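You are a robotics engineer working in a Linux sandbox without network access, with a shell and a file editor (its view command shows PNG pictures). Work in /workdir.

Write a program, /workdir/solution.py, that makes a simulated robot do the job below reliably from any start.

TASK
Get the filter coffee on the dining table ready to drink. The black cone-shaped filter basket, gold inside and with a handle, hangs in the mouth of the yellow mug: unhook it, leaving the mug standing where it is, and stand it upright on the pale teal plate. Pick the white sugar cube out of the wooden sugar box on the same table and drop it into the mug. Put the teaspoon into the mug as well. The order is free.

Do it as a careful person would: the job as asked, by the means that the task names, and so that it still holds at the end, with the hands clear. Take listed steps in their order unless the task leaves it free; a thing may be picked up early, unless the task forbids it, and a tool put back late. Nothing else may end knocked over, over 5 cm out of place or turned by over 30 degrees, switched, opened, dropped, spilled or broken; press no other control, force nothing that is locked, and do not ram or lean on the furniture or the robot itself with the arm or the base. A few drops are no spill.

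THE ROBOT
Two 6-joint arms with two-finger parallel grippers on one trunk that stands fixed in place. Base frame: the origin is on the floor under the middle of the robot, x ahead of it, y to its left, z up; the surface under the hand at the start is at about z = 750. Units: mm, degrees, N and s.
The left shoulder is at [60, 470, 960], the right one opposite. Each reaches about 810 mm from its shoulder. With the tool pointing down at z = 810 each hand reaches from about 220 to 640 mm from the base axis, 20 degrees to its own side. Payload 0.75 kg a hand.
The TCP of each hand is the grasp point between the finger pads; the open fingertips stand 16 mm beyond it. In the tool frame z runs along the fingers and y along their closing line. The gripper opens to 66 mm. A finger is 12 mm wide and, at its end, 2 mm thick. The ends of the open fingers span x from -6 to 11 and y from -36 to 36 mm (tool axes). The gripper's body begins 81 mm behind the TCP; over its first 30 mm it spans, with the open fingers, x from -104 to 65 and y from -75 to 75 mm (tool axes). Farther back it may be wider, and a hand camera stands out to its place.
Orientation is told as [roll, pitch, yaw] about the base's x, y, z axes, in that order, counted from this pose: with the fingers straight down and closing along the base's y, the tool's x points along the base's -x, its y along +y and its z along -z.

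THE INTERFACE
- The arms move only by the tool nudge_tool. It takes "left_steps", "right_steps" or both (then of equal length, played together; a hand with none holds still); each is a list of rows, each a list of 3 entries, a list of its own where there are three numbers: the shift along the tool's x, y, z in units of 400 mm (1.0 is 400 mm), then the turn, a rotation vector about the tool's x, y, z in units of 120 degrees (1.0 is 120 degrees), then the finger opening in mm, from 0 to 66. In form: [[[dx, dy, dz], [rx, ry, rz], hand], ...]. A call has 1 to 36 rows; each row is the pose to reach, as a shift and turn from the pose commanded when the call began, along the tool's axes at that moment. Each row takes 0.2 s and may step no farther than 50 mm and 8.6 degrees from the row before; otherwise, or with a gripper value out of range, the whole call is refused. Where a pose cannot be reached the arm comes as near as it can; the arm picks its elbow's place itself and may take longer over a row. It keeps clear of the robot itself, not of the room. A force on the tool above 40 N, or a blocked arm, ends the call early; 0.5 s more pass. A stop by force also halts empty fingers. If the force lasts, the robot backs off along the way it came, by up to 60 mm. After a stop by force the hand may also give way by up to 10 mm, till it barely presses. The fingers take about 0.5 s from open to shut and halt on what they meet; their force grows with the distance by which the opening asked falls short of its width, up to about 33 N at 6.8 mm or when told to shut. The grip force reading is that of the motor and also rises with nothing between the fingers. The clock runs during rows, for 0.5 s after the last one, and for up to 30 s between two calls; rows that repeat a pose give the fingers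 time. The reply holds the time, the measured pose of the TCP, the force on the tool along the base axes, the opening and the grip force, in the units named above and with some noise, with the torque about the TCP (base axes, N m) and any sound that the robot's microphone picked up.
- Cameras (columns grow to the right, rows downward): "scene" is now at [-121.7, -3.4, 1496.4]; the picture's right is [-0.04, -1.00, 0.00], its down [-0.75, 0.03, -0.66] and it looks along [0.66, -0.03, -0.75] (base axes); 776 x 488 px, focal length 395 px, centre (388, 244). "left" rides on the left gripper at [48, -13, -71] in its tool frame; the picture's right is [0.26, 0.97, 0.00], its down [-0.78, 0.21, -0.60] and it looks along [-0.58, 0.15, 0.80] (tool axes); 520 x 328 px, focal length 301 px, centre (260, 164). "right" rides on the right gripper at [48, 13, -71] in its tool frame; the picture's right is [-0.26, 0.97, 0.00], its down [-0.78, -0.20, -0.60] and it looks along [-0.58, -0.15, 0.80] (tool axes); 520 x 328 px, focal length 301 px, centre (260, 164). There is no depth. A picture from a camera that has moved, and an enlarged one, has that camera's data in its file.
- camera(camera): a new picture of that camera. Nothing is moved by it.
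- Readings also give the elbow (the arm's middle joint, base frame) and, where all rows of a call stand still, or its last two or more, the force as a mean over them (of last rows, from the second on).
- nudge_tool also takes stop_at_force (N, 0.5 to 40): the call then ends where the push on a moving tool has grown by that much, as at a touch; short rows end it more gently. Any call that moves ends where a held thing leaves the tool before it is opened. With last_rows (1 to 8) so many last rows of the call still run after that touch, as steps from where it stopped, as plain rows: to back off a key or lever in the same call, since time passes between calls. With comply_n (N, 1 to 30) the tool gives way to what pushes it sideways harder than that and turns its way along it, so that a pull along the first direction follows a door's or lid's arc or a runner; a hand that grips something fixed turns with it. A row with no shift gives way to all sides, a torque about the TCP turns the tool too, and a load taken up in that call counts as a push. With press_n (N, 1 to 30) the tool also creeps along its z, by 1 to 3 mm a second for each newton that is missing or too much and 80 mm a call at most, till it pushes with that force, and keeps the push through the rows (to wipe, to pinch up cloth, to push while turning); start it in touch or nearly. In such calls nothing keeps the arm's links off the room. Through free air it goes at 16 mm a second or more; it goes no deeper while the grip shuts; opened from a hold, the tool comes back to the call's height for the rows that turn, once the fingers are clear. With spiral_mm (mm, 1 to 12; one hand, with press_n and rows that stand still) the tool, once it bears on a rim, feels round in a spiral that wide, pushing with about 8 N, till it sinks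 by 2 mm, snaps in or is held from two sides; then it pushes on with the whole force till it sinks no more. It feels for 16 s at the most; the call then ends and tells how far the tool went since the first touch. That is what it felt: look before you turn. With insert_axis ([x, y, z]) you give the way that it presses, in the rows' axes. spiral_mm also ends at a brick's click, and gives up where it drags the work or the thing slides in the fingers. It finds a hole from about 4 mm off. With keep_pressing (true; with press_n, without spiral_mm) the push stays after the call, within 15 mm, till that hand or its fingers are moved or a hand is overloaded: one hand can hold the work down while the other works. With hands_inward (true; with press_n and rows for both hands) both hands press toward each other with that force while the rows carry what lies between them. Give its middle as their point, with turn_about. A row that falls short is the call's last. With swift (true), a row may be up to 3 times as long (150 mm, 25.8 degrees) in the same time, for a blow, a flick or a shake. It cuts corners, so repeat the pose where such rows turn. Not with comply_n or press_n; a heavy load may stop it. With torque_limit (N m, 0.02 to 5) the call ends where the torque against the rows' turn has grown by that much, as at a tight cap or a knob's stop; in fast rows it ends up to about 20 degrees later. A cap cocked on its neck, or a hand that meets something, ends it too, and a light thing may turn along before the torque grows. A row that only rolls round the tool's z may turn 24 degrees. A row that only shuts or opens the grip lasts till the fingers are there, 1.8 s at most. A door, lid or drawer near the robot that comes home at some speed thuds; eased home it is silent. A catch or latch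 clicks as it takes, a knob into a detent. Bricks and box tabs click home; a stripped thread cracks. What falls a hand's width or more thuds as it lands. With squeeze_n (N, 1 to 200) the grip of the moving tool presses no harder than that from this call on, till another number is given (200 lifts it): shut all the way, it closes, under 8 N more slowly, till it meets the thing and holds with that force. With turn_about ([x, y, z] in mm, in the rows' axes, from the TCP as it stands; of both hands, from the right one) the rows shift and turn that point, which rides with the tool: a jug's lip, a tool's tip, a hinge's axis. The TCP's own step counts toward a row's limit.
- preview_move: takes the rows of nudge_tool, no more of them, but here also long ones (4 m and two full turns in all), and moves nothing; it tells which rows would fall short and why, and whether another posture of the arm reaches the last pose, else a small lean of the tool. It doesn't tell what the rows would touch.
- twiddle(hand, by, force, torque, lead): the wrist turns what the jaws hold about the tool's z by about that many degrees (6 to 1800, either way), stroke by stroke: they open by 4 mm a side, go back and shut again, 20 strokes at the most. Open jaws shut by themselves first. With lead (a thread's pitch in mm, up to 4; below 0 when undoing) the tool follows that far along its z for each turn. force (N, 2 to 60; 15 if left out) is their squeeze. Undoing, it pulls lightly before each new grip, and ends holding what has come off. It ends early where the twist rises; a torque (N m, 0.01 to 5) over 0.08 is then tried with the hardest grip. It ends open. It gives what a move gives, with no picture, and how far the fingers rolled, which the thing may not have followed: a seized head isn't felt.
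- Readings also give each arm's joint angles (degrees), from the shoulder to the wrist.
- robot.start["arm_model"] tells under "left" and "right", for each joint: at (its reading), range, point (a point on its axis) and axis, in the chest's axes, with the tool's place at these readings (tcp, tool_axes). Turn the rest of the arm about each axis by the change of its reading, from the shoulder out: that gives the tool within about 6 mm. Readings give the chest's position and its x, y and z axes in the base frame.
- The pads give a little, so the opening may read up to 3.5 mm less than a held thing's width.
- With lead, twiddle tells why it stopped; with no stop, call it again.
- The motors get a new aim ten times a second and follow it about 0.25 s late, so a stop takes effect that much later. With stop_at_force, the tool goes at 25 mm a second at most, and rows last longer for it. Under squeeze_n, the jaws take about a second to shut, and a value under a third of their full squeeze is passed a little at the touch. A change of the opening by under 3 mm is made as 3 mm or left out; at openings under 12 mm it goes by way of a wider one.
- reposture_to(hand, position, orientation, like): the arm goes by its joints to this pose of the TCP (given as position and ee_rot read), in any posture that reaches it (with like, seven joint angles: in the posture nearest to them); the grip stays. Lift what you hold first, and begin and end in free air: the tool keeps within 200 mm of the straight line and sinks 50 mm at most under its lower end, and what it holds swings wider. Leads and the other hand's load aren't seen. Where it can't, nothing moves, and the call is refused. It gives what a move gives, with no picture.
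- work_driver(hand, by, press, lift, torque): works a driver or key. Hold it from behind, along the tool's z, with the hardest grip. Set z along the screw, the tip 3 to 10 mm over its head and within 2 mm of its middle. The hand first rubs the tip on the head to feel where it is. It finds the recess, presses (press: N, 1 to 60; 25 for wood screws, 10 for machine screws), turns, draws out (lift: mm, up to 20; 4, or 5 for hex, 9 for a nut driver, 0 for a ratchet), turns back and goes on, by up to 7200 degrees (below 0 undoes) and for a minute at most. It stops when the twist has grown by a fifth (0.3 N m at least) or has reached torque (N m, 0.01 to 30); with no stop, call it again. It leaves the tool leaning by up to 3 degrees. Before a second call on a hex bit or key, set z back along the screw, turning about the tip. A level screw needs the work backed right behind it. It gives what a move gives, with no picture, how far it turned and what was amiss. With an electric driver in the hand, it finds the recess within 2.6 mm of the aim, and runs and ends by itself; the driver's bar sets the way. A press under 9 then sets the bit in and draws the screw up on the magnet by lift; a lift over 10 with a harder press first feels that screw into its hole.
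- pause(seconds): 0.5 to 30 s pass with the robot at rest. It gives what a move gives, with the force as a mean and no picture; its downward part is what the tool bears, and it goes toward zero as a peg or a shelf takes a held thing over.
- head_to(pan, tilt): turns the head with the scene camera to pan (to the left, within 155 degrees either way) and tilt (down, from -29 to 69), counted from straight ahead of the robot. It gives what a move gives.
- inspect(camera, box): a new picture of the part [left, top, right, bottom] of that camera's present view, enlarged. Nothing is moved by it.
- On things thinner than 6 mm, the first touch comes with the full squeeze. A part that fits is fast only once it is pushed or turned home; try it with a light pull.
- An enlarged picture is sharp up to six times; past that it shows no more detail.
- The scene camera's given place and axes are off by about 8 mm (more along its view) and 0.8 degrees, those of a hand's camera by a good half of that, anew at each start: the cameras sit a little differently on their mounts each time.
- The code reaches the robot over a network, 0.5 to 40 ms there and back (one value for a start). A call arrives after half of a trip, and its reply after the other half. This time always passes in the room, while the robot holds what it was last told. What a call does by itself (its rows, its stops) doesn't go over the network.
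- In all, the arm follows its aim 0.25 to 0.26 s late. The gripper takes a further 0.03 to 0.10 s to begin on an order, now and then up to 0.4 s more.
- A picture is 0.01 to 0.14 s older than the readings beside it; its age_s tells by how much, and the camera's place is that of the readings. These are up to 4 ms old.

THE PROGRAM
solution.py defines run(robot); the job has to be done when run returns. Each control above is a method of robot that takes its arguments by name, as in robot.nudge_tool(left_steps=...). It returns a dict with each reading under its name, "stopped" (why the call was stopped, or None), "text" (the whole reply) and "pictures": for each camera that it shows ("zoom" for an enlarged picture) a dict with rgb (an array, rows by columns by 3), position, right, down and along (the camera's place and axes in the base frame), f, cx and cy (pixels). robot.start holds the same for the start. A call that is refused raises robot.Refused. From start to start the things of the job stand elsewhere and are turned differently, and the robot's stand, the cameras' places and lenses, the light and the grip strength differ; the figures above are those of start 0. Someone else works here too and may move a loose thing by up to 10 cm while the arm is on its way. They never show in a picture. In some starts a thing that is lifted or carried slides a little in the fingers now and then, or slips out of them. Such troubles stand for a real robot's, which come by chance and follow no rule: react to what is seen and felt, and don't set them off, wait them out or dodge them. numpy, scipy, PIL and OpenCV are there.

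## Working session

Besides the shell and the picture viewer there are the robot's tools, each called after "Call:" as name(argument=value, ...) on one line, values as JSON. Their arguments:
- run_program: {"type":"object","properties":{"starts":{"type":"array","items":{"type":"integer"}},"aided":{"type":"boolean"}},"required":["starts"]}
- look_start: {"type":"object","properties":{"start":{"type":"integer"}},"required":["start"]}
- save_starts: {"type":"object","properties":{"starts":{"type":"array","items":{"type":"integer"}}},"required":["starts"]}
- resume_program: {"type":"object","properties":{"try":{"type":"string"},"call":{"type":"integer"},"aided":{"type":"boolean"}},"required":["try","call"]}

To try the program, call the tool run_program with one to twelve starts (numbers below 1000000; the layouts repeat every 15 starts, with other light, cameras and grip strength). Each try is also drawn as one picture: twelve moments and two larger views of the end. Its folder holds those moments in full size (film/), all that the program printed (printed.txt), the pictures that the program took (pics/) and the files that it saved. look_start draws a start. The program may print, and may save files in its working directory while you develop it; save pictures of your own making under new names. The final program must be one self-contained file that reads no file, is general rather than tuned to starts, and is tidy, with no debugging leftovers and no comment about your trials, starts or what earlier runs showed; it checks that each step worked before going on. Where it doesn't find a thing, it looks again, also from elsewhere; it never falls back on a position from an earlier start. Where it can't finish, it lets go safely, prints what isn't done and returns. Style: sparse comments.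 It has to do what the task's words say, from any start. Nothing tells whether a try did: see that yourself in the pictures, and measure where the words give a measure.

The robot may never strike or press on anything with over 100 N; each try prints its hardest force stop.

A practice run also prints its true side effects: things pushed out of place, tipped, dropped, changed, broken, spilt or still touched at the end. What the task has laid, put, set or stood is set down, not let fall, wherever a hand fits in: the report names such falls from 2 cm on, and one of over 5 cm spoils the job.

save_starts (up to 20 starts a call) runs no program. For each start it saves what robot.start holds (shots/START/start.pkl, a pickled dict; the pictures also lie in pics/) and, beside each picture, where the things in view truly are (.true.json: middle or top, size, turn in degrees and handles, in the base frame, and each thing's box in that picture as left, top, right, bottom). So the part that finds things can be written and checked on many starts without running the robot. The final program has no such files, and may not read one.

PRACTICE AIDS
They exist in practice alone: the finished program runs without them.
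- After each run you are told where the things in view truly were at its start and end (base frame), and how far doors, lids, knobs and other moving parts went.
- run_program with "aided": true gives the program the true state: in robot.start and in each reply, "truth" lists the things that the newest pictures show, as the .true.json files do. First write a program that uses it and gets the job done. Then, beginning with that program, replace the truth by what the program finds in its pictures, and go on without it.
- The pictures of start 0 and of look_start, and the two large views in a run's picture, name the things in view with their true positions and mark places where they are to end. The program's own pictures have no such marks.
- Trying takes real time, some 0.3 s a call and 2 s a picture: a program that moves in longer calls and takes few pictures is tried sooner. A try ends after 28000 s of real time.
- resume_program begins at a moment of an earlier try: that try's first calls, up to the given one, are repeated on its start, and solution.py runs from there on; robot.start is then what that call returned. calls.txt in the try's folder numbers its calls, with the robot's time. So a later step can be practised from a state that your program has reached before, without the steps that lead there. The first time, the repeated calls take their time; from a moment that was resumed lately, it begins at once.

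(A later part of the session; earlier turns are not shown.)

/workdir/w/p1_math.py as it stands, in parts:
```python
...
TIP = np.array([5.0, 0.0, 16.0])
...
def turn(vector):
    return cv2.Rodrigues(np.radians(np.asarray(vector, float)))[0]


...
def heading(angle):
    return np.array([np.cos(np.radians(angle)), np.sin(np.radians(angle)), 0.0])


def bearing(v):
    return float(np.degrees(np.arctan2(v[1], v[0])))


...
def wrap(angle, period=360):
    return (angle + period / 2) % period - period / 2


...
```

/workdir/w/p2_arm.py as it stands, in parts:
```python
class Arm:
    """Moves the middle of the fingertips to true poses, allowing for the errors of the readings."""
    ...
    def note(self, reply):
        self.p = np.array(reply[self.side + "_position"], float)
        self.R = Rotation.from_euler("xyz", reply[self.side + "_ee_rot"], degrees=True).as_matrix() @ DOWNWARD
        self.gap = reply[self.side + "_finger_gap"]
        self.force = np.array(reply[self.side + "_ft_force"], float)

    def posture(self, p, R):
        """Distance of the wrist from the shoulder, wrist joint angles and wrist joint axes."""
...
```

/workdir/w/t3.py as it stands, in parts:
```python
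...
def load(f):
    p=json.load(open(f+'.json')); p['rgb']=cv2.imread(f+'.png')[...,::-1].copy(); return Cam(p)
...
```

View /workdir/w/m1.png

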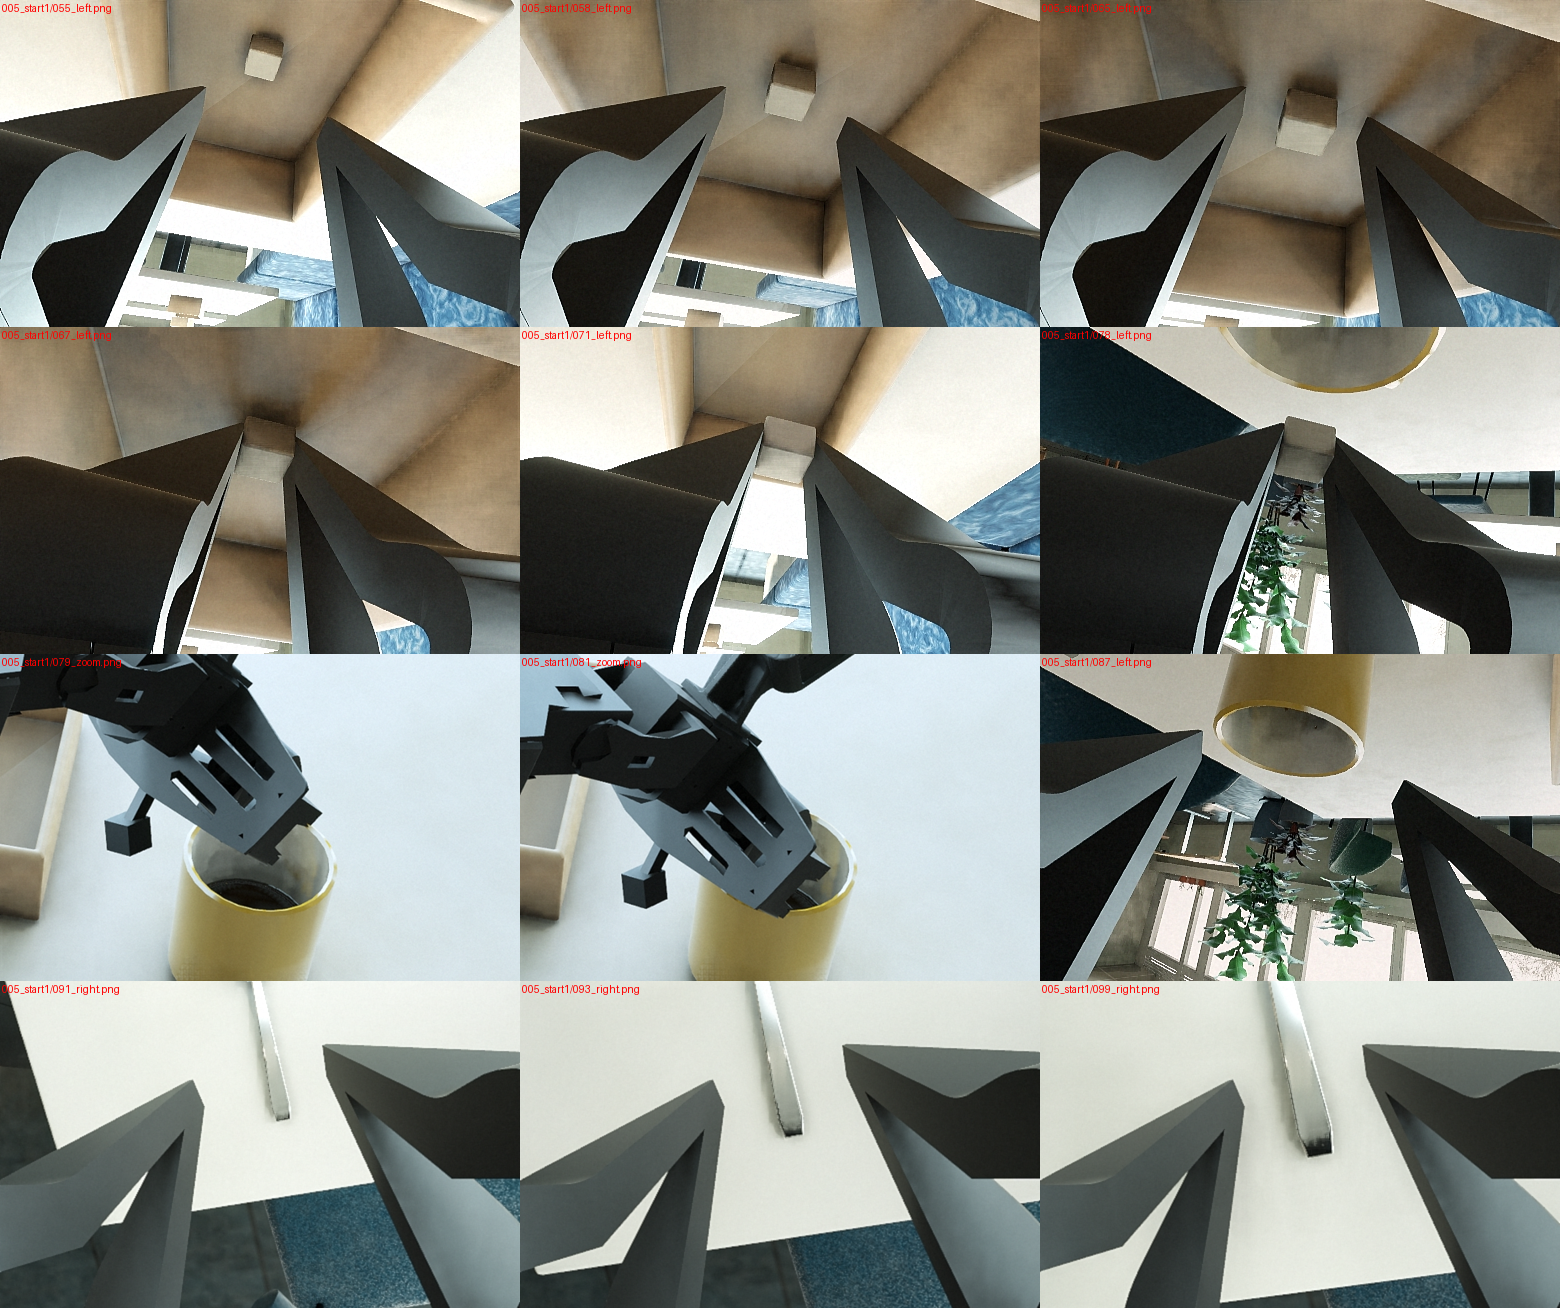

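View /workdir/w/m2.png

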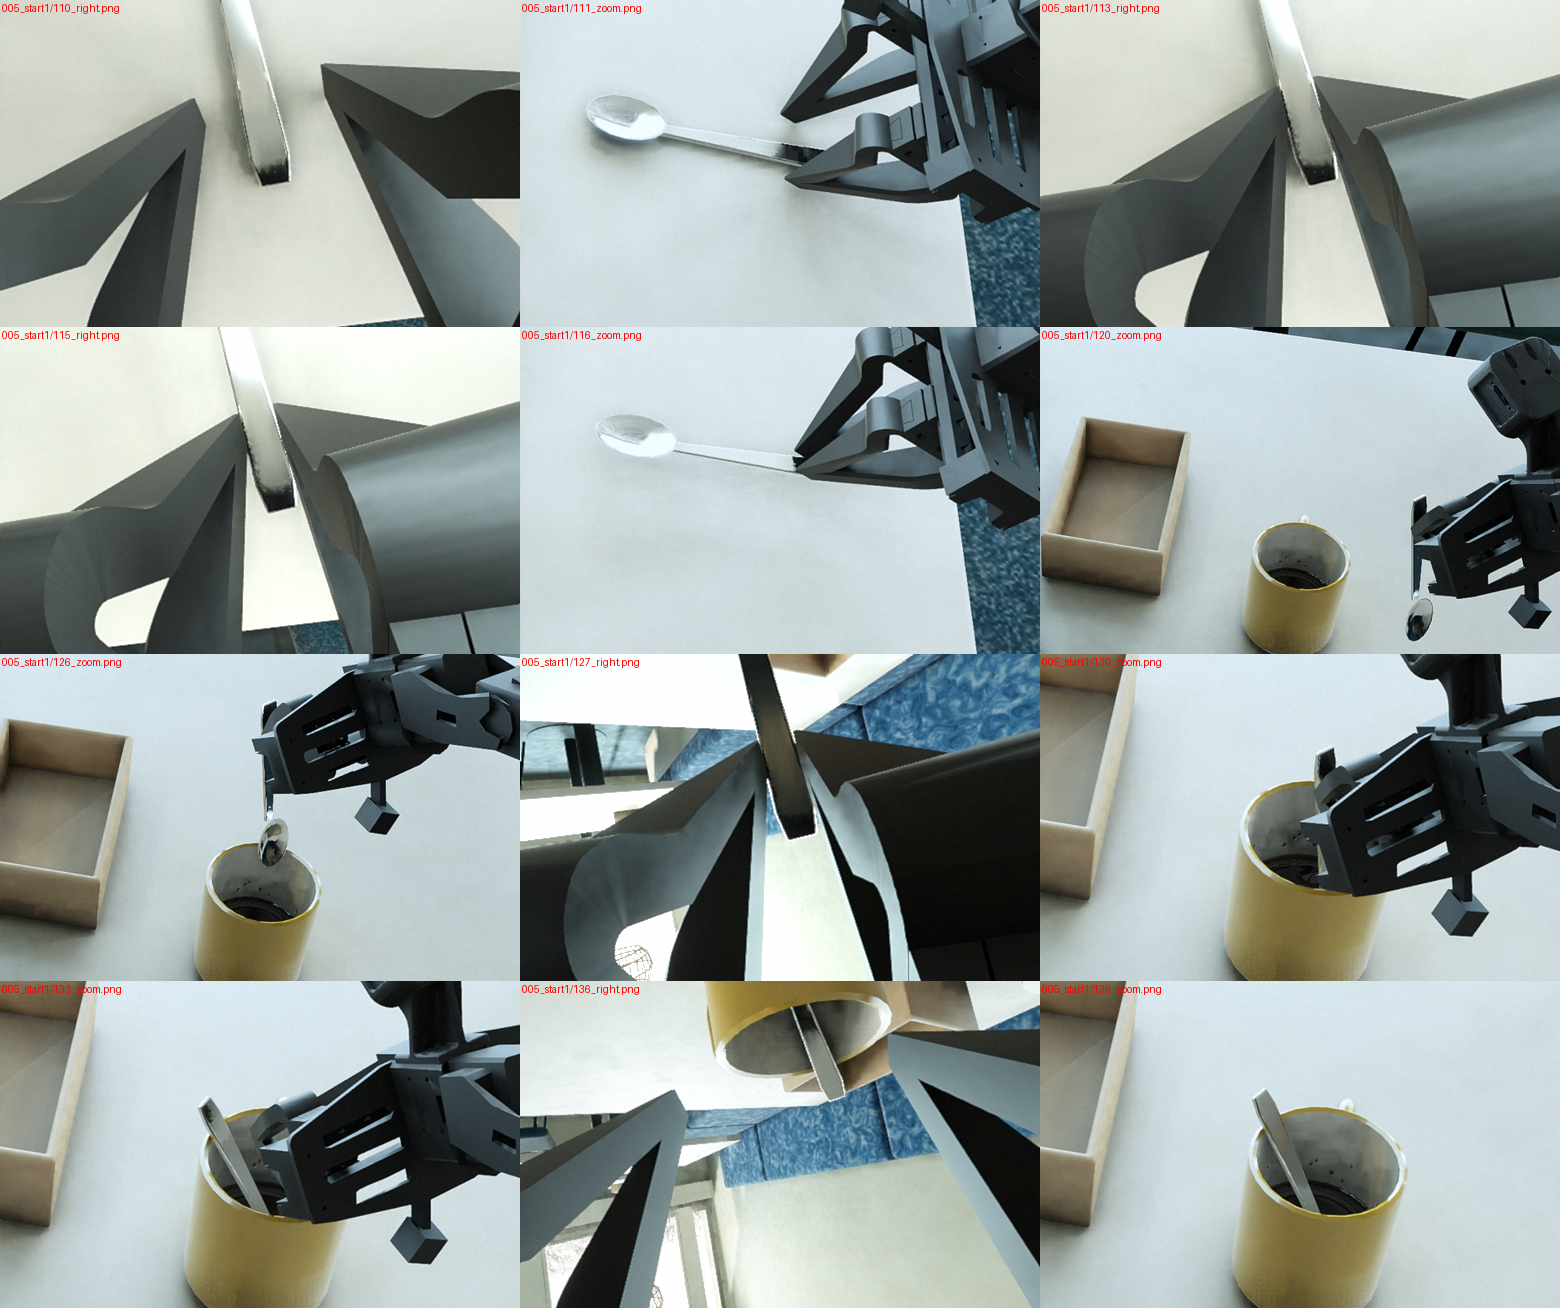

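```bash
cd /workdir; cat > w/lag.py <<'E'
import pickle,sys,json,glob
exec(open('w/p1_math.py').read()); exec(open('w/p2_arm.py').read())
np.set_printoptions(precision=1,suppress=True,linewidth=200,formatter={'float':lambda x:'%6.1f'%x})
log=pickle.load(open(sys.argv[1]+'/log.pkl','rb'))
class Rb: start=log[0][2]
print([ (j['range']) for j in Rb.start['arm_model']['left']['joints']] if 'joints' in Rb.start['arm_model']['left'] else Rb.start['arm_model']['left'])
def Q(a,p,R):
    st,ang,ax=a.posture(p,R); span=p-200*R[:,2]-a.shoulder; f=ax[:,0]; el=span-300*f
    out=heading(bearing(span))
    e1=np.degrees(np.arctan2(el[2],el@out)); e2=np.degrees(np.arctan2(f[2],f@out))
    return np.array([bearing(span),e1,e2-e1,*ang])
for side in('left','right'):
    a=Arm(Rb,side); ap,aR=a.p.copy(),a.R.copy(); q0=Q(a,ap,aR); m0=q0
    for i,(n,kw,r) in enumerate(log):
        if n!='nudge_tool' or side+'_steps' not in kw: continue
        row=kw[side+'_steps'][-1]; ap=ap+aR@np.array(row[0])*400; aR=aR@turn(np.array(row[1])*120)
        a.note(r); q=Q(a,ap,aR); m=Q(a,a.p,a.R)
        print(side[0],'%3d'%i,'dcmd',wrap(q-q0),'dmeas',wrap(m-m0),'err',wrap(q-m),'tip',a.p+a.R@TIP-ap-aR@TIP); q0=q; m0=m
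        if r['stopped'] or 'out of reach' in r['text']: ap,aR=a.p.copy(),a.R.copy(); print('resync')
E
python w/lag.py runs/005_start1 | cut -c1-200 | head -100
python - <<'E'
import json,glob
for s in range(15):
    t=json.load(open(glob.glob(f'/workdir/shots/{s}/pics/*scene.true.json')[0]))
    t=t if isinstance(t,list) else t.get('things',t)
    print(s,{x['name'][:9]:[round(v) for v in (x.get('centre') or x.get('middle'))[:2]] for x in t if x['name'] in('yellow mug','teal plate')})
E
```

```text
{'at': [40.46, 6.93, 0.0, 87.26, 0.02, 86.43, 40.36], 'range': [[-175.0, 175.0], [-104.0, 70.0], [0.0, 0.0], [2.0, 178.0], [-175.0, 175.0], [-105.0, 126.0], [-175.0, 175.0]], 'point': [[60.0, 470.0, -
l   1 dcmd [  26.2   20.9  -10.9   -0.0    9.4   26.1] dmeas [  26.3   19.8  -10.2   -0.3    9.6   26.2] err [  -0.1    1.1   -0.8    0.2   -0.2   -0.1] tip [   3.8   -1.5   -1.5]
l   4 dcmd [ -33.2  -41.4   28.6    9.8  -43.7  -27.4] dmeas [ -33.1  -39.4   26.6   10.1  -43.8  -27.4] err [  -0.1   -0.9    1.2   -0.0   -0.1    0.0] tip [  -2.5    5.0    0.6]
l   6 dcmd [   0.7   -6.4    3.5   -0.0   -3.0    0.2] dmeas [   0.4   -6.6    3.6    0.1   -3.1   -0.1] err [   0.2   -0.7    1.1   -0.1   -0.0    0.3] tip [  -3.8    2.2    0.2]
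l   7 dcmd [   0.1   -0.8    1.3   -0.2    0.3    0.3] dmeas [   0.1   -1.1    1.8    0.1    0.1    0.1] err [   0.2   -0.4    0.7   -0.4    0.2    0.5] tip [  -1.9    0.8    0.6]
l   8 dcmd [  -0.0    0.4   -0.8   -0.1   -0.2    0.1] dmeas [   0.0   -0.0   -0.0   -0.2    0.0    0.2] err [   0.1    0.0   -0.1   -0.3   -0.1    0.4] tip [  -0.1   -0.4    0.5]
l   9 dcmd [  -0.0    0.4   -0.7    0.0   -0.2   -0.0] dmeas [  -0.0    0.0   -0.8    0.1   -0.3   -0.1] err [   0.1    0.5   -0.1   -0.4    0.0    0.5] tip [   0.3   -0.0   -4.3]
l  10 dcmd [  -0.0    0.3    0.3   -0.1    0.4    0.1] dmeas [   0.0    0.0   -0.0   -0.0    0.4    0.0] err [   0.0    0.7    0.3   -0.5    0.1    0.5] tip [  -0.2    1.5   -9.8]
l  12 dcmd [   0.6   -7.5    5.1    0.2   -2.2   -0.1] dmeas [   0.4   -6.3    4.9   -0.1   -1.8   -0.0] err [   0.2   -0.5    0.5   -0.2   -0.4    0.5] tip [  -3.2    0.8    1.1]
l  13 dcmd [   0.2   -0.6    0.8   -0.2   -0.1    0.4] dmeas [   0.2   -0.6    1.0   -0.0    0.0    0.3] err [   0.3   -0.4    0.3   -0.4   -0.4    0.6] tip [  -2.8    0.4    1.9]
l  16 dcmd [   0.0    0.0    0.0    0.0    0.0    0.0] dmeas [   0.1   -0.2    0.5    0.0   -0.1    0.1] err [   0.2   -0.2   -0.2   -0.4   -0.3    0.5] tip [  -0.4   -0.2    2.7]
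l  19 dcmd [   0.0    1.4    4.3   -0.7    5.6    1.2] dmeas [   0.0   -0.1    3.2   -0.8    5.0    1.3] err [   0.1    1.3    0.9   -0.4    0.3    0.4] tip [  -2.8    2.0  -20.0]
l  21 dcmd [  18.1   50.9  -75.8    4.3  -24.5   -4.8] dmeas [  18.2   51.3  -74.3    2.6  -23.5   -3.1] err [  -0.0    0.9   -0.5    1.3   -0.7   -1.3] tip [  -0.8   -1.4   -4.1]
l  23 dcmd [   0.0  -14.4   -7.5   34.2  -19.8  -35.4] dmeas [   0.0  -12.8   -7.6   35.1  -20.3  -36.8] err [  -0.0   -0.7   -0.4    0.4   -0.3    0.2] tip [   3.5   -1.0    6.2]
l  24 dcmd [  -0.1   -0.7   -0.6    4.1   -0.6   -3.9] dmeas [   0.0   -0.5   -0.9    4.0   -0.9   -3.4] err [  -0.1   -0.9   -0.1    0.5    0.0   -0.4] tip [   2.8   -0.8    6.3]
l  26 dcmd [   0.0   -0.6   -0.1    4.3   -0.4   -4.3] dmeas [  -0.0   -0.7   -0.1    4.6   -0.3   -4.7] err [  -0.1   -0.8   -0.2    0.2   -0.1   -0.0] tip [   3.0   -0.8    6.0]
l  27 dcmd [   0.0   -0.6   -0.1    4.8   -0.4   -4.8] dmeas [  -0.1   -0.7    0.0    4.6   -0.2   -4.8] err [   0.0   -0.7   -0.3    0.4   -0.2   -0.0] tip [   3.4   -1.4    6.1]
l  29 dcmd [   0.0   -0.6   -0.1    5.3   -0.3   -5.3] dmeas [   0.0   -0.6   -0.1    4.6   -0.4   -4.5] err [   0.0   -0.8   -0.4    1.2   -0.1   -0.9] tip [   3.6   -2.0    6.4]
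l  30 dcmd [   0.0   -0.6   -0.1    5.8   -0.3   -5.8] dmeas [   0.0   -0.7   -0.1    5.9   -0.3   -5.9] err [  -0.0   -0.7   -0.4    1.1   -0.0   -0.8] tip [   3.9   -2.0    6.2]
l  31 dcmd [   0.0   -0.6   -0.1    6.2   -0.2   -6.2] dmeas [  -0.1   -0.4   -0.2    6.5   -0.1   -6.8] err [   0.1   -0.9   -0.3    0.7   -0.1   -0.3] tip [   3.8   -2.0    7.0]
l  33 dcmd [   0.0   -0.6   -0.1    6.5   -0.1   -6.5] dmeas [   0.0   -0.4   -0.0    6.0   -0.1   -6.1] err [   0.0   -1.1   -0.4    1.2   -0.2   -0.7] tip [   4.8   -2.2    8.7]
l  34 dcmd [   0.0   -0.6   -0.1    6.6   -0.0   -6.6] dmeas [   0.0   -0.2   -0.0    7.4   -0.1   -7.3] err [  -0.0   -1.5   -0.4    0.5   -0.1   -0.1] tip [   6.3   -3.1   11.6]
l  35 dcmd [   0.0   -0.6   -0.1    6.6    0.0   -6.6] dmeas [  -0.0   -0.3    0.0    7.1    0.1   -7.2] err [   0.0   -1.9   -0.5   -0.1   -0.1    0.5] tip [   7.9   -4.2   14.6]
l  37 dcmd [   0.0    0.0    0.0    0.0    0.0    0.0] dmeas [   0.0    0.0    0.0   -2.1   -0.0    1.9] err [   0.0   -1.9   -0.5    2.0   -0.0   -1.4] tip [   7.6   -4.0   14.4]
l  39 dcmd [  -1.6   14.9   -4.0  -63.3    6.2   62.5] dmeas [  -1.4   11.9   -4.1  -60.7    5.8   60.5] err [  -0.1    1.1   -0.5   -0.5    0.4    0.7] tip [   2.3   -0.9   -3.3]
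l  40 dcmd [   0.0    9.8    5.4  -18.4   13.9   19.4] dmeas [  -0.2   10.0    4.0  -18.5   13.8   19.0] err [   0.1    0.9    0.9   -0.4    0.6    1.0] tip [  -3.8    1.7   -9.4]
l  42 dcmd [  -9.6  -53.7   72.6    0.4   32.7    2.5] dmeas [  -9.4  -52.0   72.8   -0.1   33.1    3.3] err [  -0.2   -0.7    0.7    0.1    0.2    0.3] tip [  -0.5    2.3    3.0]
l  44 dcmd [   1.5   -7.7    3.2    0.4   -4.8    0.1] dmeas [   1.2   -7.7    3.3   -0.0   -4.0    0.4] err [   0.1   -0.7    0.5    0.5   -0.5    0.0] tip [  -4.0   -0.0    3.4]
l  45 dcmd [   0.2   -0.8    0.8    0.2   -0.3    0.1] dmeas [   0.2   -1.1    1.2    0.3   -0.2    0.2] err [   0.1   -0.4    0.1    0.4   -0.6   -0.1] tip [  -2.6   -0.4    2.8]
l  46 dcmd [  -0.1    0.4   -0.6    0.1   -0.3   -0.2] dmeas [   0.0   -0.1    0.1    0.2   -0.1   -0.1] err [   0.0    0.0   -0.6    0.4   -0.7   -0.2] tip [  -0.2   -0.9    2.3]
l  47 dcmd [  -0.1    0.5   -0.8    0.1   -0.3   -0.2] dmeas [  -0.0    0.1   -0.9    0.2   -0.6   -0.4] err [  -0.0    0.5   -0.6    0.2   -0.4    0.0] tip [   0.4   -0.2   -2.2]
l  48 dcmd [  -0.1    0.4    0.1   -0.2    0.5    0.2] dmeas [  -0.0    0.0   -0.1    0.1    0.0   -0.1] err [  -0.1    0.9   -0.3   -0.1    0.1    0.4] tip [   0.7    0.8   -6.9]
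l  50 dcmd [   1.2   -7.9    5.5   -0.1   -2.3    0.5] dmeas [   1.1   -6.8    5.4   -0.6   -1.4    1.2] err [   0.0   -0.2   -0.2    0.4   -0.8   -0.3] tip [  -1.8   -0.1    2.0]
l  51 dcmd [   0.1   -0.3    0.2    0.2   -0.4   -0.1] dmeas [   0.1   -0.4    0.5   -0.0   -0.3    0.1] err [   0.0   -0.1   -0.5    0.7   -1.0   -0.5] tip [  -1.5   -0.9    2.5]
l  53 dcmd [   0.4   -2.9    2.6   -0.3   -0.2    0.4] dmeas [   0.3   -2.9    2.3   -0.0   -0.4    0.1] err [   0.1   -0.2   -0.2    0.5   -0.7   -0.2] tip [  -2.2   -1.0    1.9]
l  54 dcmd [   0.2   -0.3    0.1    0.2   -0.4    0.0] dmeas [   0.1   -0.3    0.3    0.5   -0.5   -0.0] err [   0.2   -0.2   -0.3    0.2   -0.6   -0.1] tip [  -1.4   -2.0    3.0]
l  55 dcmd [   0.0    0.1   -0.5    0.0   -0.3   -0.1] dmeas [   0.0    0.0   -0.1    0.1   -0.4   -0.2] err [   0.2   -0.1   -0.7    0.1   -0.5   -0.1] tip [   0.5   -3.3    4.2]
l  56 dcmd [   0.0    0.2   -0.6   -0.0   -0.1   -0.1] dmeas [  -0.0    0.0   -0.7    0.1   -0.5   -0.1] err [   0.2    0.2   -0.7    0.0   -0.2   -0.0] tip [   0.9   -3.5    2.1]
l  57 dcmd [   0.0    0.2    0.1   -0.2    0.5    0.1] dmeas [   0.0   -0.1    0.3   -0.4    0.9    0.2] err [   0.2    0.4   -0.9    0.2   -0.6   -0.1] tip [  -0.4   -2.5   -0.3]
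l  59 dcmd [   0.0    0.0    0.0    0.0    0.0    0.0] dmeas [   0.1    0.0   -0.1    0.0   -0.2   -0.1] err [   0.1    0.4   -0.8    0.2   -0.4   -0.1] tip [   0.1   -2.3   -0.4]
l  61 dcmd [   0.0    6.0    2.2   -1.6    7.9    2.8] dmeas [   0.1    3.9    1.1   -1.4    7.2    2.6] err [   0.0    2.6    0.4    0.0    0.4    0.1] tip [  -6.1    3.6  -29.4]
l  62 dcmd [   0.0    3.1    5.8   -1.1    8.6    2.5] dmeas [   0.0    3.1    6.0   -1.1    8.9    2.3] err [   0.0    2.5    0.2    0.0    0.1    0.2] tip [  -3.6    2.1  -28.3]
l  64 dcmd [ -12.1    4.3  -17.1  -13.8  -37.5   39.4] dmeas [ -12.0    5.7  -16.1  -12.9  -36.5   38.6] err [  -0.1    1.1   -0.8   -0.9   -0.9    1.0] tip [   1.6    2.2   -9.0]
l  65 dcmd [  -0.2    0.8   -0.1   -0.4    0.0    0.4] dmeas [  -0.2    0.0   -0.1   -0.5   -0.3    0.4] err [   0.0    1.9   -0.8   -0.8   -0.6    1.0] tip [   0.6    1.6  -17.8]
l  66 dcmd [   0.2    0.8   -0.1   -0.3    0.2    0.5] dmeas [   0.0    0.0   -0.0   -1.3    0.1    1.5] err [   0.2    2.7   -0.9    0.1   -0.6    0.0] tip [  -2.3   -0.4  -26.8]
l  67 dcmd [   0.2    0.8    0.0    0.3    0.1   -0.2] dmeas [   0.2    0.9   -0.1    0.7   -0.1   -0.3] err [   0.2    2.6   -0.8   -0.3   -0.4    0.0] tip [  -1.7   -0.8  -25.9]
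l  68 dcmd [  -0.0    0.2   -0.5    0.1   -0.5   -0.4] dmeas [   0.0    0.2   -0.4    0.2   -0.1   -0.4] err [   0.2    2.6   -0.9   -0.3   -0.8    0.0] tip [  -1.6   -0.1  -25.1]
l  71 dcmd [  -0.2   -6.4   -1.4    0.3   -5.6   -0.2] dmeas [   0.1   -3.3   -1.9   -0.2   -6.2   -0.1] err [  -0.1   -0.5   -0.5    0.2   -0.2   -0.1] tip [   2.5   -1.2    8.5]
l  73 dcmd [   0.0    0.0    0.0    0.0    0.0    0.0] dmeas [  -0.0    0.0   -0.0   -0.3    0.3    0.2] err [  -0.1   -0.5   -0.4    0.5   -0.5   -0.4] tip [   1.5   -0.9    7.7]
l  74 dcmd [   0.0    4.8    3.2   -0.0    7.9    0.0] dmeas [  -0.0    2.1    2.2    0.5    7.3   -0.2] err [  -0.1    2.2    0.6   -0.0    0.1   -0.1] tip [  -2.7    4.9  -29.7]
l  75 dcmd [   0.0    0.0    0.0    0.0    0.0    0.0] dmeas [   0.0    0.0    0.2    0.4    0.4   -0.1] err [  -0.1    2.2    0.4   -0.4   -0.3   -0.0] tip [  -2.3    5.8  -29.1]
l  76 dcmd [   0.0   11.7  -21.1    0.0   -9.4    0.0] dmeas [  -0.1   11.6  -19.9    0.3   -9.1   -0.5] err [  -0.1    2.3   -0.8   -0.7   -0.6    0.5] tip [   0.8    1.5  -20.1]
l  78 dcmd [  33.7   44.2  -12.6    0.0   73.6  -14.3] dmeas [  33.7   45.5  -13.9   -1.2   72.6  -13.8] err [  -0.1    1.0    0.5    0.5    0.4   -0.0] tip [   1.4   -1.9   -7.5]
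r   2 dcmd [  53.4   16.6  -14.8   -0.0   -0.2   53.4] dmeas [  53.2   16.5  -15.2   -0.4   -0.4   53.3] err [   0.2    0.1    0.5    0.4    0.1    0.1] tip [  -0.2   -2.7   -2.8]
r  79 dcmd [   7.2  -34.5   -5.8   34.7  -45.7   75.7] dmeas [   7.2  -34.4   -4.9   33.5  -45.1   76.1] err [   0.2   -0.0   -0.5    1.7   -0.5   -0.3] tip [   1.7   -4.4    0.2]
r  81 dcmd [   0.0   -7.1   -2.3    5.4   -7.5   -7.9] dmeas [   0.0   -7.0   -2.0    5.3   -7.4   -7.3] err [   0.2   -0.1   -0.8    1.8   -0.6   -0.8] tip [   3.5   -2.7    2.6]
r  83 dcmd [   0.0   -4.8   -0.3    3.9   -3.7   -5.2] dmeas [   0.0   -4.5   -0.8    3.9   -4.1   -5.1] err [   0.2   -0.4   -0.3    1.8   -0.2   -0.9] tip [   2.2   -3.2    2.4]
r  84 dcmd [   0.3   -0.3   -0.3    1.3   -0.4   -0.6] dmeas [   0.0   -0.5   -0.0    0.9   -0.3   -0.2] err [   0.4   -0.2   -0.6    2.2   -0.3   -1.3] tip [   4.0   -5.3    1.6]
r  85 dcmd [   0.2    0.2   -0.3    0.6   -0.1   -0.3] dmeas [   0.2   -0.0   -0.4    1.0   -0.4   -0.7] err [   0.5   -0.0   -0.4    1.8   -0.0   -0.9] tip [   4.0   -5.2    0.1]
r  86 dcmd [  -0.1    0.2    0.1   -0.2    0.3    0.1] dmeas [  -0.0   -0.0   -0.2    0.1    0.0   -0.1] err [   0.4    0.1   -0.2    1.5    0.2   -0.7] tip [   2.7   -5.4   -2.1]
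r  87 dcmd [  -0.1    0.2    0.3   -0.3    0.4    0.3] dmeas [   0.0    0.0   -0.1   -0.3    0.0    0.4] err [   0.3    0.3    0.2    1.5    0.6   -0.8] tip [   0.7   -6.1   -4.8]
r  89 dcmd [   0.0   -0.4    0.0    0.4   -0.3   -0.5] dmeas [   0.0   -0.0    0.0   -0.0   -0.0   -0.2] err [   0.3   -0.1    0.1    1.9    0.3   -1.1] tip [   0.8   -6.0   -1.8]
r  90 dcmd [   0.0   -0.4    0.0    0.4   -0.3   -0.5] dmeas [   0.0   -0.2   -0.0    0.5   -0.2   -0.8] err [   0.3   -0.4    0.2    1.7    0.2   -0.8] tip [   0.9   -5.4    0.1]
r  91 dcmd [   0.0   -0.4    0.0    0.4   -0.3   -0.5] dmeas [  -0.0   -0.4   -0.0    0.4   -0.3   -0.3] err [   0.3   -0.4    0.2    1.7    0.2   -1.0] tip [   0.8   -5.5    0.2]
r  92 dcmd [   0.0   -0.4    0.0    0.4   -0.3   -0.5] dmeas [  -0.0   -0.5    0.0    0.2   -0.2   -0.4] err [   0.3   -0.3    0.2    1.9    0.1   -1.1] tip [   0.0   -5.9   -0.7]
r  93 dcmd [   0.0   -0.4    0.0    0.4   -0.3   -0.5] dmeas [   0.0   -0.4    0.1    0.4   -0.4   -0.4] err [   0.3   -0.3    0.2    1.8    0.2   -1.2] tip [   0.6   -5.6   -0.5]
r  94 dcmd [   0.0   -0.4    0.0    0.4   -0.3   -0.5] dmeas [  -0.0   -0.4    0.0    0.4   -0.3   -0.5] err [   0.3   -0.3    0.2    1.8    0.2   -1.2] tip [   0.5   -5.7   -0.4]
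r  95 dcmd [   0.0   -0.4    0.0    0.4   -0.3   -0.5] dmeas [  -0.0   -0.1    0.0    0.2   -0.1   -0.4] err [   0.3   -0.7    0.3    2.0    0.1   -1.3] tip [   1.0   -5.5    2.5]
r  96 dcmd [   0.0   -0.4    0.1    0.4   -0.3   -0.5] dmeas [  -0.1   -0.0   -0.1    0.4   -0.0   -0.5] err [   0.4   -1.2    0.4    2.0   -0.2   -1.3] tip [   1.2   -5.6    5.5]
r  99 dcmd [   0.0    0.0    0.0    0.0    0.0    0.0] dmeas [  -0.1   -0.2    0.2    0.6   -0.6   -0.4] err [   0.5   -0.9    0.1    1.4    0.4   -0.9] tip [   5.3   -5.2    5.3]
r 101 dcmd [   0.0    5.7   -0.2   -4.9    3.8    6.3] dmeas [   0.3    2.8   -0.0   -5.0    3.7    6.1] err [   0.2    1.9   -0.1    1.4    0.6   -0.7] tip [  -2.9   -6.7  -16.6]
r 104 dcmd [   0.0   13.6    5.4  -10.6   15.0   15.8] dmeas [   0.2   13.8    4.5  -10.4   15.0   15.4] err [  -0.0    1.8    0.8    1.2    0.6   -0.3] tip [  -3.9   -5.3  -19.8]
r 105 dcmd [  22.4    6.6   -7.8  -33.0  -46.6  -94.7] dmeas [  22.5    6.7   -6.8  -39.2  -45.5  -88.1] err [  -0.1    1.7   -0.1    7.4   -0.5   -6.9] tip [   2.3   -3.0  -16.4]
r 107 dcmd [   0.0  -21.2   32.0    0.0   10.9    0.0] dmeas [   0.0  -19.7   30.7    5.0   10.1   -5.5] err [  -0.1    0.2    1.2    2.3    0.3   -1.4] tip [  -1.7   -4.1  -10.9]
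r 108 dcmd [   0.0    0.0    1.7    1.1    1.1   -0.5] dmeas [  -0.0   -0.2    2.3    1.0    1.8   -0.4] err [  -0.1    0.4    0.6    2.4   -0.3   -1.5] tip [  -0.5   -3.8  -10.6]
r 109 dcmd [  -0.0    0.3   -0.9    0.8   -1.0   -0.6] dmeas [  -0.0   -0.1   -0.2    0.9   -1.0   -0.5] err [  -0.1    0.8   -0.1    2.3   -0.3   -1.6] tip [   1.1   -1.7   -9.8]
r 110 dcmd [  -0.1    0.5   -1.0    0.3   -0.5   -0.4] dmeas [   0.0    0.0   -1.0   -0.0   -0.6    0.0] err [  -0.2    1.3   -0.0    2.7   -0.2   -2.0] tip [   0.7   -1.3  -15.2]
r 111 dcmd [  -0.1    0.4    0.3    0.3    0.4   -0.3] dmeas [   0.0    0.0   -0.1    0.2    0.4   -0.2] err [  -0.3    1.6    0.4    2.8   -0.2   -2.1] tip [  -1.2   -1.7  -22.4]
r 114 dcmd [   0.2   -7.1  -11.6   -2.6  -17.5    1.8] dmeas [  -0.2   -5.3  -11.0   -7.6  -17.2    6.8] err [   0.1   -0.2   -0.2    7.8   -0.5   -7.1] tip [   2.3   -1.6    2.8]
r 117 dcmd [   0.0    0.0    0.0    0.0    0.0    0.0] dmeas [  -0.0    0.0   -0.1    1.1   -0.3   -1.0] err [   0.1   -0.2   -0.2    6.7   -0.2   -6.1] tip [   2.5   -1.4    3.2]
r 119 dcmd [   0.0   13.2  -14.0   -0.0   -0.8    0.0] dmeas [  -0.1   10.2  -13.6   -6.1   -0.6    5.7] err [   0.2    2.8   -0.6   12.7   -0.4  -11.9] tip [   1.8   -3.8  -25.5]
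r 120 dcmd [   0.0    0.0    0.0    0.0    0.0    0.0] dmeas [  -0.1    0.3   -0.5   -0.4   -0.4    0.4] err [   0.3    2.5   -0.1   13.2   -0.1  -12.3] tip [   1.0   -5.4  -25.4]
r 122 dcmd [ -30.0   37.6    4.3    0.0   93.9   14.3] dmeas [ -29.1   39.4    2.9   12.6   93.1    2.5] err [  -0.6    0.8    1.3    0.6    0.8   -0.5] tip [  -0.1    0.8  -10.6]
0 {'teal plat': [328, 269], 'yellow mu': [475, -30]}
1 {'teal plat': [399, 262], 'yellow mu': [525, -30]}
2 {'teal plat': [350, 278], 'yellow mu': [525, -30]}
3 {'teal plat': [340, 212], 'yellow mu': [525, 20]}
4 {'teal plat': [383, 158], 'yellow mu': [525, -30]}
5 {'teal plat': [365, 266], 'yellow mu': [525, -30]}
6 {'teal plat': [313, 134], 'yellow mu': [475, -80]}
7 {'teal plat': [307, 278], 'yellow mu': [475, -30]}
8 {'teal plat': [371, 238], 'yellow mu': [525, -30]}
9 {'teal plat': [383, 165], 'yellow mu': [525, -30]}
10 {'teal plat': [418, 157], 'yellow mu': [575, -30]}
11 {'teal plat': [426, 305], 'yellow mu': [575, 20]}
12 {'teal plat': [348, 175], 'yellow mu': [525, -30]}
13 {'teal plat': [318, 245], 'yellow mu': [475, -30]}
14 {'teal plat': [341, 232], 'yellow mu': [525, 20]}
```

```bash
cd /workdir; python -c "
import scipy,cv2,numpy,sys; print(scipy.__version__,cv2.__version__,numpy.__version__,sys.version)
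import pickle
for s in range(20):
    d=pickle.load(open(f'shots/{s}/start.pkl','rb')); print(s,d['left_position'],d['left_ee_rot'],d['right_position'],d['right_ee_rot'],d['left_finger_gap'],d['right_finger_gap'],d['pictures']['scene']['position'])
"; cat runs/005_start1/printed.txt | head -30; ls runs/005_start1; cat shots/3/pics/*scene.true.json | head -c 1500
```

```text
1.16.1 4.12.0 2.3.5 3.13.15 (main, Aug  5 2026, 12:25:43) [GCC 15.3.0]
0 [312.3, 167.8, 1098.3] [0.6, 0.4, 0.0] [331.9, -123.5, 1027.9] [-0.5, 0.3, 0.1] 66.0 66.0 [-121.7   -3.4 1496.4]
1 [358.7, 215.2, 1029.0] [0.4, 0.4, -0.1] [343.5, -700.3, 1078.1] [1.3, 1.6, 0.0] 65.9 65.9 [-120.    19.1 1502.2]
2 [267.4, 112.5, 1074.0] [0.7, 0.4, 0.0] [342.7, -87.9, 1026.8] [-0.6, 0.4, 0.1] 66.0 66.0 [-127.1   -1.6 1489.2]
3 [361.0, 211.2, 1062.5] [0.4, 0.4, 0.0] [348.6, -64.1, 1026.8] [-0.6, 0.4, 0.2] 66.0 66.0 [-130.9    9.3 1485.3]
4 [267.8, 112.5, 1067.2] [0.7, 0.4, 0.0] [338.3, -102.6, 1027.1] [-0.6, 0.4, 0.1] 65.9 65.9 [-127.5   -5.1 1488.9]
5 [313.9, 165.1, 1102.7] [0.5, 0.3, -0.1] [342.8, -699.2, 1048.2] [1.1, 1.6, 0.0] 65.9 65.9 [-130.2   21.3 1488.9]
6 [323.4, 144.0, 1028.1] [0.5, 0.4, -0.1] [359.0, -215.0, 1028.4] [-0.5, 0.5, 0.1] 66.0 66.0 [-129.4    7.4 1486.9]
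7 [262.7, 124.1, 1079.4] [0.6, 0.3, -0.1] [333.8, -118.2, 1027.9] [-0.6, 0.4, 0.1] 66.0 66.0 [-125.6   -4.5 1491.2]
8 [269.7, 107.1, 1080.5] [0.7, 0.3, -0.1] [324.9, -140.4, 1057.8] [-0.4, 0.3, 0.1] 66.0 66.0 [-118.9   12.6 1502.2]
9 [327.1, 136.6, 1028.3] [0.6, 0.4, -0.1] [328.1, -131.8, 1028.3] [-0.4, 0.5, 0.0] 66.0 66.0 [-128.2   -8.1 1488.4]
10 [272.7, 98.1, 1079.9] [0.6, 0.4, -0.1] [264.5, -117.9, 1068.1] [-0.5, 0.3, 0.1] 65.9 65.9 [-121.9    3.2 1496.2]
11 [310.8, 170.6, 1107.3] [0.5, 0.5, 0.0] [333.9, -117.2, 1027.5] [-0.5, 0.6, 0.1] 66.1 66.1 [-119.5   18.2 1502.7]
12 [266.0, 115.5, 1085.0] [0.6, 0.3, -0.1] [318.8, -154.1, 1059.3] [-0.5, 0.3, 0.0] 66.0 66.0 [-128.6   18.4 1489.9]
13 [326.3, 137.2, 1027.9] [0.5, 0.5, 0.0] [339.1, -101.7, 1027.3] [-0.7, 0.3, 0.1] 66.0 66.0 [-128.1  -13.1 1489.4]
14 [316.7, 158.3, 1027.8] [0.6, 0.4, 0.0] [334.8, -115.7, 1027.5] [-0.6, 0.3, 0.1] 65.9 65.9 [-126.8   32.2 1497.9]
15 [316.1, 160.9, 1077.1] [0.5, 0.4, 0.0] [324.0, -142.9, 1028.1] [-0.6, 0.4, 0.0] 66.0 66.0 [-135.2   11.3 1481.3]
16 [357.6, 217.4, 1055.3] [0.4, 0.5, -0.1] [343.0, -88.3, 1027.1] [-0.7, 0.4, 0.1] 65.9 65.9 [-124.    12.8 1494.4]
17 [313.9, 164.9, 1101.8] [0.6, 0.2, 0.0] [272.6, -99.5, 1090.4] [-0.6, 0.3, 0.1] 65.9 65.9 [-123.7   39.4 1507.7]
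18 [292.2, 200.7, 1118.6] [0.4, 0.3, 0.0] [355.9, -680.3, 1021.4] [1.2, 1.7, 0.0] 66.0 66.0 [-134.    30.5 1488.2]
19 [306.8, 178.1, 1064.0] [0.6, 0.4, 0.0] [333.3, -118.5, 1027.3] [-0.5, 0.5, 0.1] 66.0 66.0 [-117.9   -8.7 1503.1]
  #1 t1.7 l 6 [339.0, 398.5, 1094.4] [-0.1, 0.6, 0.0] F [13.1, -4.1, 6.0] gap 65.9 0.1
  #2 t4.0 r 9 [334.9, -402.6, 1093.2] [-0.5, 0.3, -0.2] F [-9.0, -2.3, -10.4] gap 65.9 0.0
slack 35.16135972426304 37.50505810089862 (549.9855950160987, (9.646208969549415, 47.16135972426304, -41.05718160441642))
  #4 t7.0 l 12 [477.5, 57.0, 993.3] [-13.5, -29.0, -6.1] F [-14.2, 14.8, -4.0] gap 65.9 0.1
  #6 t7.9 l 2 [496.3, 41.3, 954.8] [-13.6, -29.0, -6.1] F [-15.7, 16.3, -2.0] gap 65.9 0.1
  #7 t8.6 l 1 [501.9, 37.8, 955.0] [-13.9, -29.5, -5.9] F [-17.9, 18.2, -4.0] gap 65.9 0.0
  #8 t9.3 l 1 [501.8, 37.9, 954.5] [-13.9, -29.4, -6.0] F [5.7, -7.6, 6.3] gap 65.9 0.1
  #9 t10.1 l 1 [500.5, 39.5, 949.8] [-13.5, -29.1, -6.2] F [9.7, -10.4, 4.6] gap 65.9 0.1
  #10 t10.8 l 1 [499.7, 40.5, 949.2] [-13.2, -28.8, -6.3] F [-5.6, 6.1, -5.3] gap 65.9 0.1
  #12 t12.3 l 5 [517.0, 26.9, 917.6] [-13.6, -29.0, -6.0] F [-16.7, 17.3, -0.7] gap 65.9 0.1
  #13 t13.0 l 1 [520.6, 25.8, 917.3] [-13.7, -29.3, -6.0] F [-16.2, 16.5, -1.4] gap 65.9 0.0
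  #16 t14.4 l 2 [522.9, 25.2, 918.1] [-13.9, -29.6, -5.9] F [-5.5, 4.9, 2.1] gap 3.9 33.2
      * filter basket [522.0, -31.0, 884.0] yaw -4.0 tilt 2 [841.0, 927.0]
  #19 t15.9 l 5 [520.9, 27.1, 930.5] [-12.5, -28.1, -6.7] F [-9.5, 7.5, -8.5] gap 3.9 33.2
      * filter basket [519.0, -28.0, 895.0] yaw -4.0 tilt 1 [854.0, 936.0]
  #21 t19.3 l 13 [391.5, 317.0, 938.5] [-13.3, -28.1, 9.8] F [13.0, -8.3, -1.9] gap 3.9 33.3
      * filter basket [406.0, 264.0, 903.0] yaw 12.0 tilt 0 [862.0, 944.0]
  #23 t21.2 l 7 [395.2, 317.6, 853.6] [-14.6, -29.9, 11.3] F [1.1, -2.3, 3.4] gap 3.9 33.2
      * filter basket [410.0, 264.0, 819.0] yaw 13.0 tilt 2 [776.0, 862.0]
  #24 t21.9 l 1 [391.1, 318.8, 847.5] [-14.2, -29.6, 10.4] F [-0.3, -1.8, 3.2] gap 3.9 32.7
      * filter basket [405.0, 265.0, 813.0] yaw 12.0 tilt 1 [770.0, 855.0]
  #26 t22.7 l 1 [391.3, 318.8, 844.2] [-14.1, -29.6, 10.4] F [0.0, 0.3, 3.9] gap 3.9 32.4
      * filter basket [405.0, 265.0, 809.0] yaw 12.0 tilt 1 [767.0, 851.0]
  #27 t23.4 l 1 [391.7, 318.2, 841.3] [-14.1, -29.6, 10.5] F [1.4, -1.6, 2.5] gap 3.9 32.1
      * filter basket [405.0, 265.0, 806.0] yaw 12.0 tilt 1 [764.0, 848.0]
  #29 t24.1 l 1 [391.9, 317.6, 838.6] [-14.2, -29.6, 10.4] F [0.9, -2.0, 1.7] gap 3.9 33.4
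      * filter basket [405.0, 264.0, 803.0] yaw 12.0 tilt 1 [761.0, 845.0]
  #30 t24.8 l 1 [392.2, 317.6, 835.4] [-14.2, -29.6, 10.4] F [1.3, -0.7, 1.7] gap 3.9 33.5
      * filter basket [405.0, 264.0, 800.0] yaw 12.0 tilt 1 [758.0, 842.0]
  #31 t25.5 l 1 [392.0, 317.6, 833.2] [-14.3, -29.7, 10.6] F [1.1, -1.2, 1.5] gap 3.9 33.2
calls.txt
film
film.png
log.pkl
pics
printed.txt
solution.py
{"time_s": 0.0, "things": [{"name": "filter basket", "centre": [524.0, 20.0, 882.0], "size": [149.0, 114.0, 81.0], "yaw": 0.0, "tilt": 0, "foot_top_z": [842.0, 923.0], "box": [385, 121, 441, 184]}, {"name": "teal plate", "centre": [340.0, 212.0, 758.0], "size": [190.0, 190.0, 16.0], "yaw": 174.0, "tilt": 0, "foot_top_z": [750.0, 766.0], "box": [275, 208, 360, 279]}, {"name": "sugar cube", "centre": [590.0, 190.0, 762.0], "size": [16.0, 16.0, 12.0], "yaw": 0.0, "tilt": 0, "foot_top_z": [756.0, 768.0], "box": [343, 160, 351, 168]}, {"name": "yellow mug", "centre": [525.0, 20.0, 796.0], "size": [111.0, 76.0, 92.0], "yaw": 0.0, "tilt": 0, "foot_top_z": [750.0, 842.0], "box": [394, 176, 428, 207]}, {"name": "teaspoon", "centre": [440.0, -130.0, 753.0], "size": [131.0, 24.0, 7.0], "yaw": 90.0, "tilt": 0, "foot_top_z": [750.0, 757.0], "box": [442, 216, 497, 229]}, {"name": "wooden sugar box", "centre": [605.0, 190.0, 777.0], "size": [170.0, 110.0, 55.0], "yaw": 0.0, "tilt": 0, "foot_top_z": [750.0, 805.0], "box": [319, 124, 373, 189]}]}
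```

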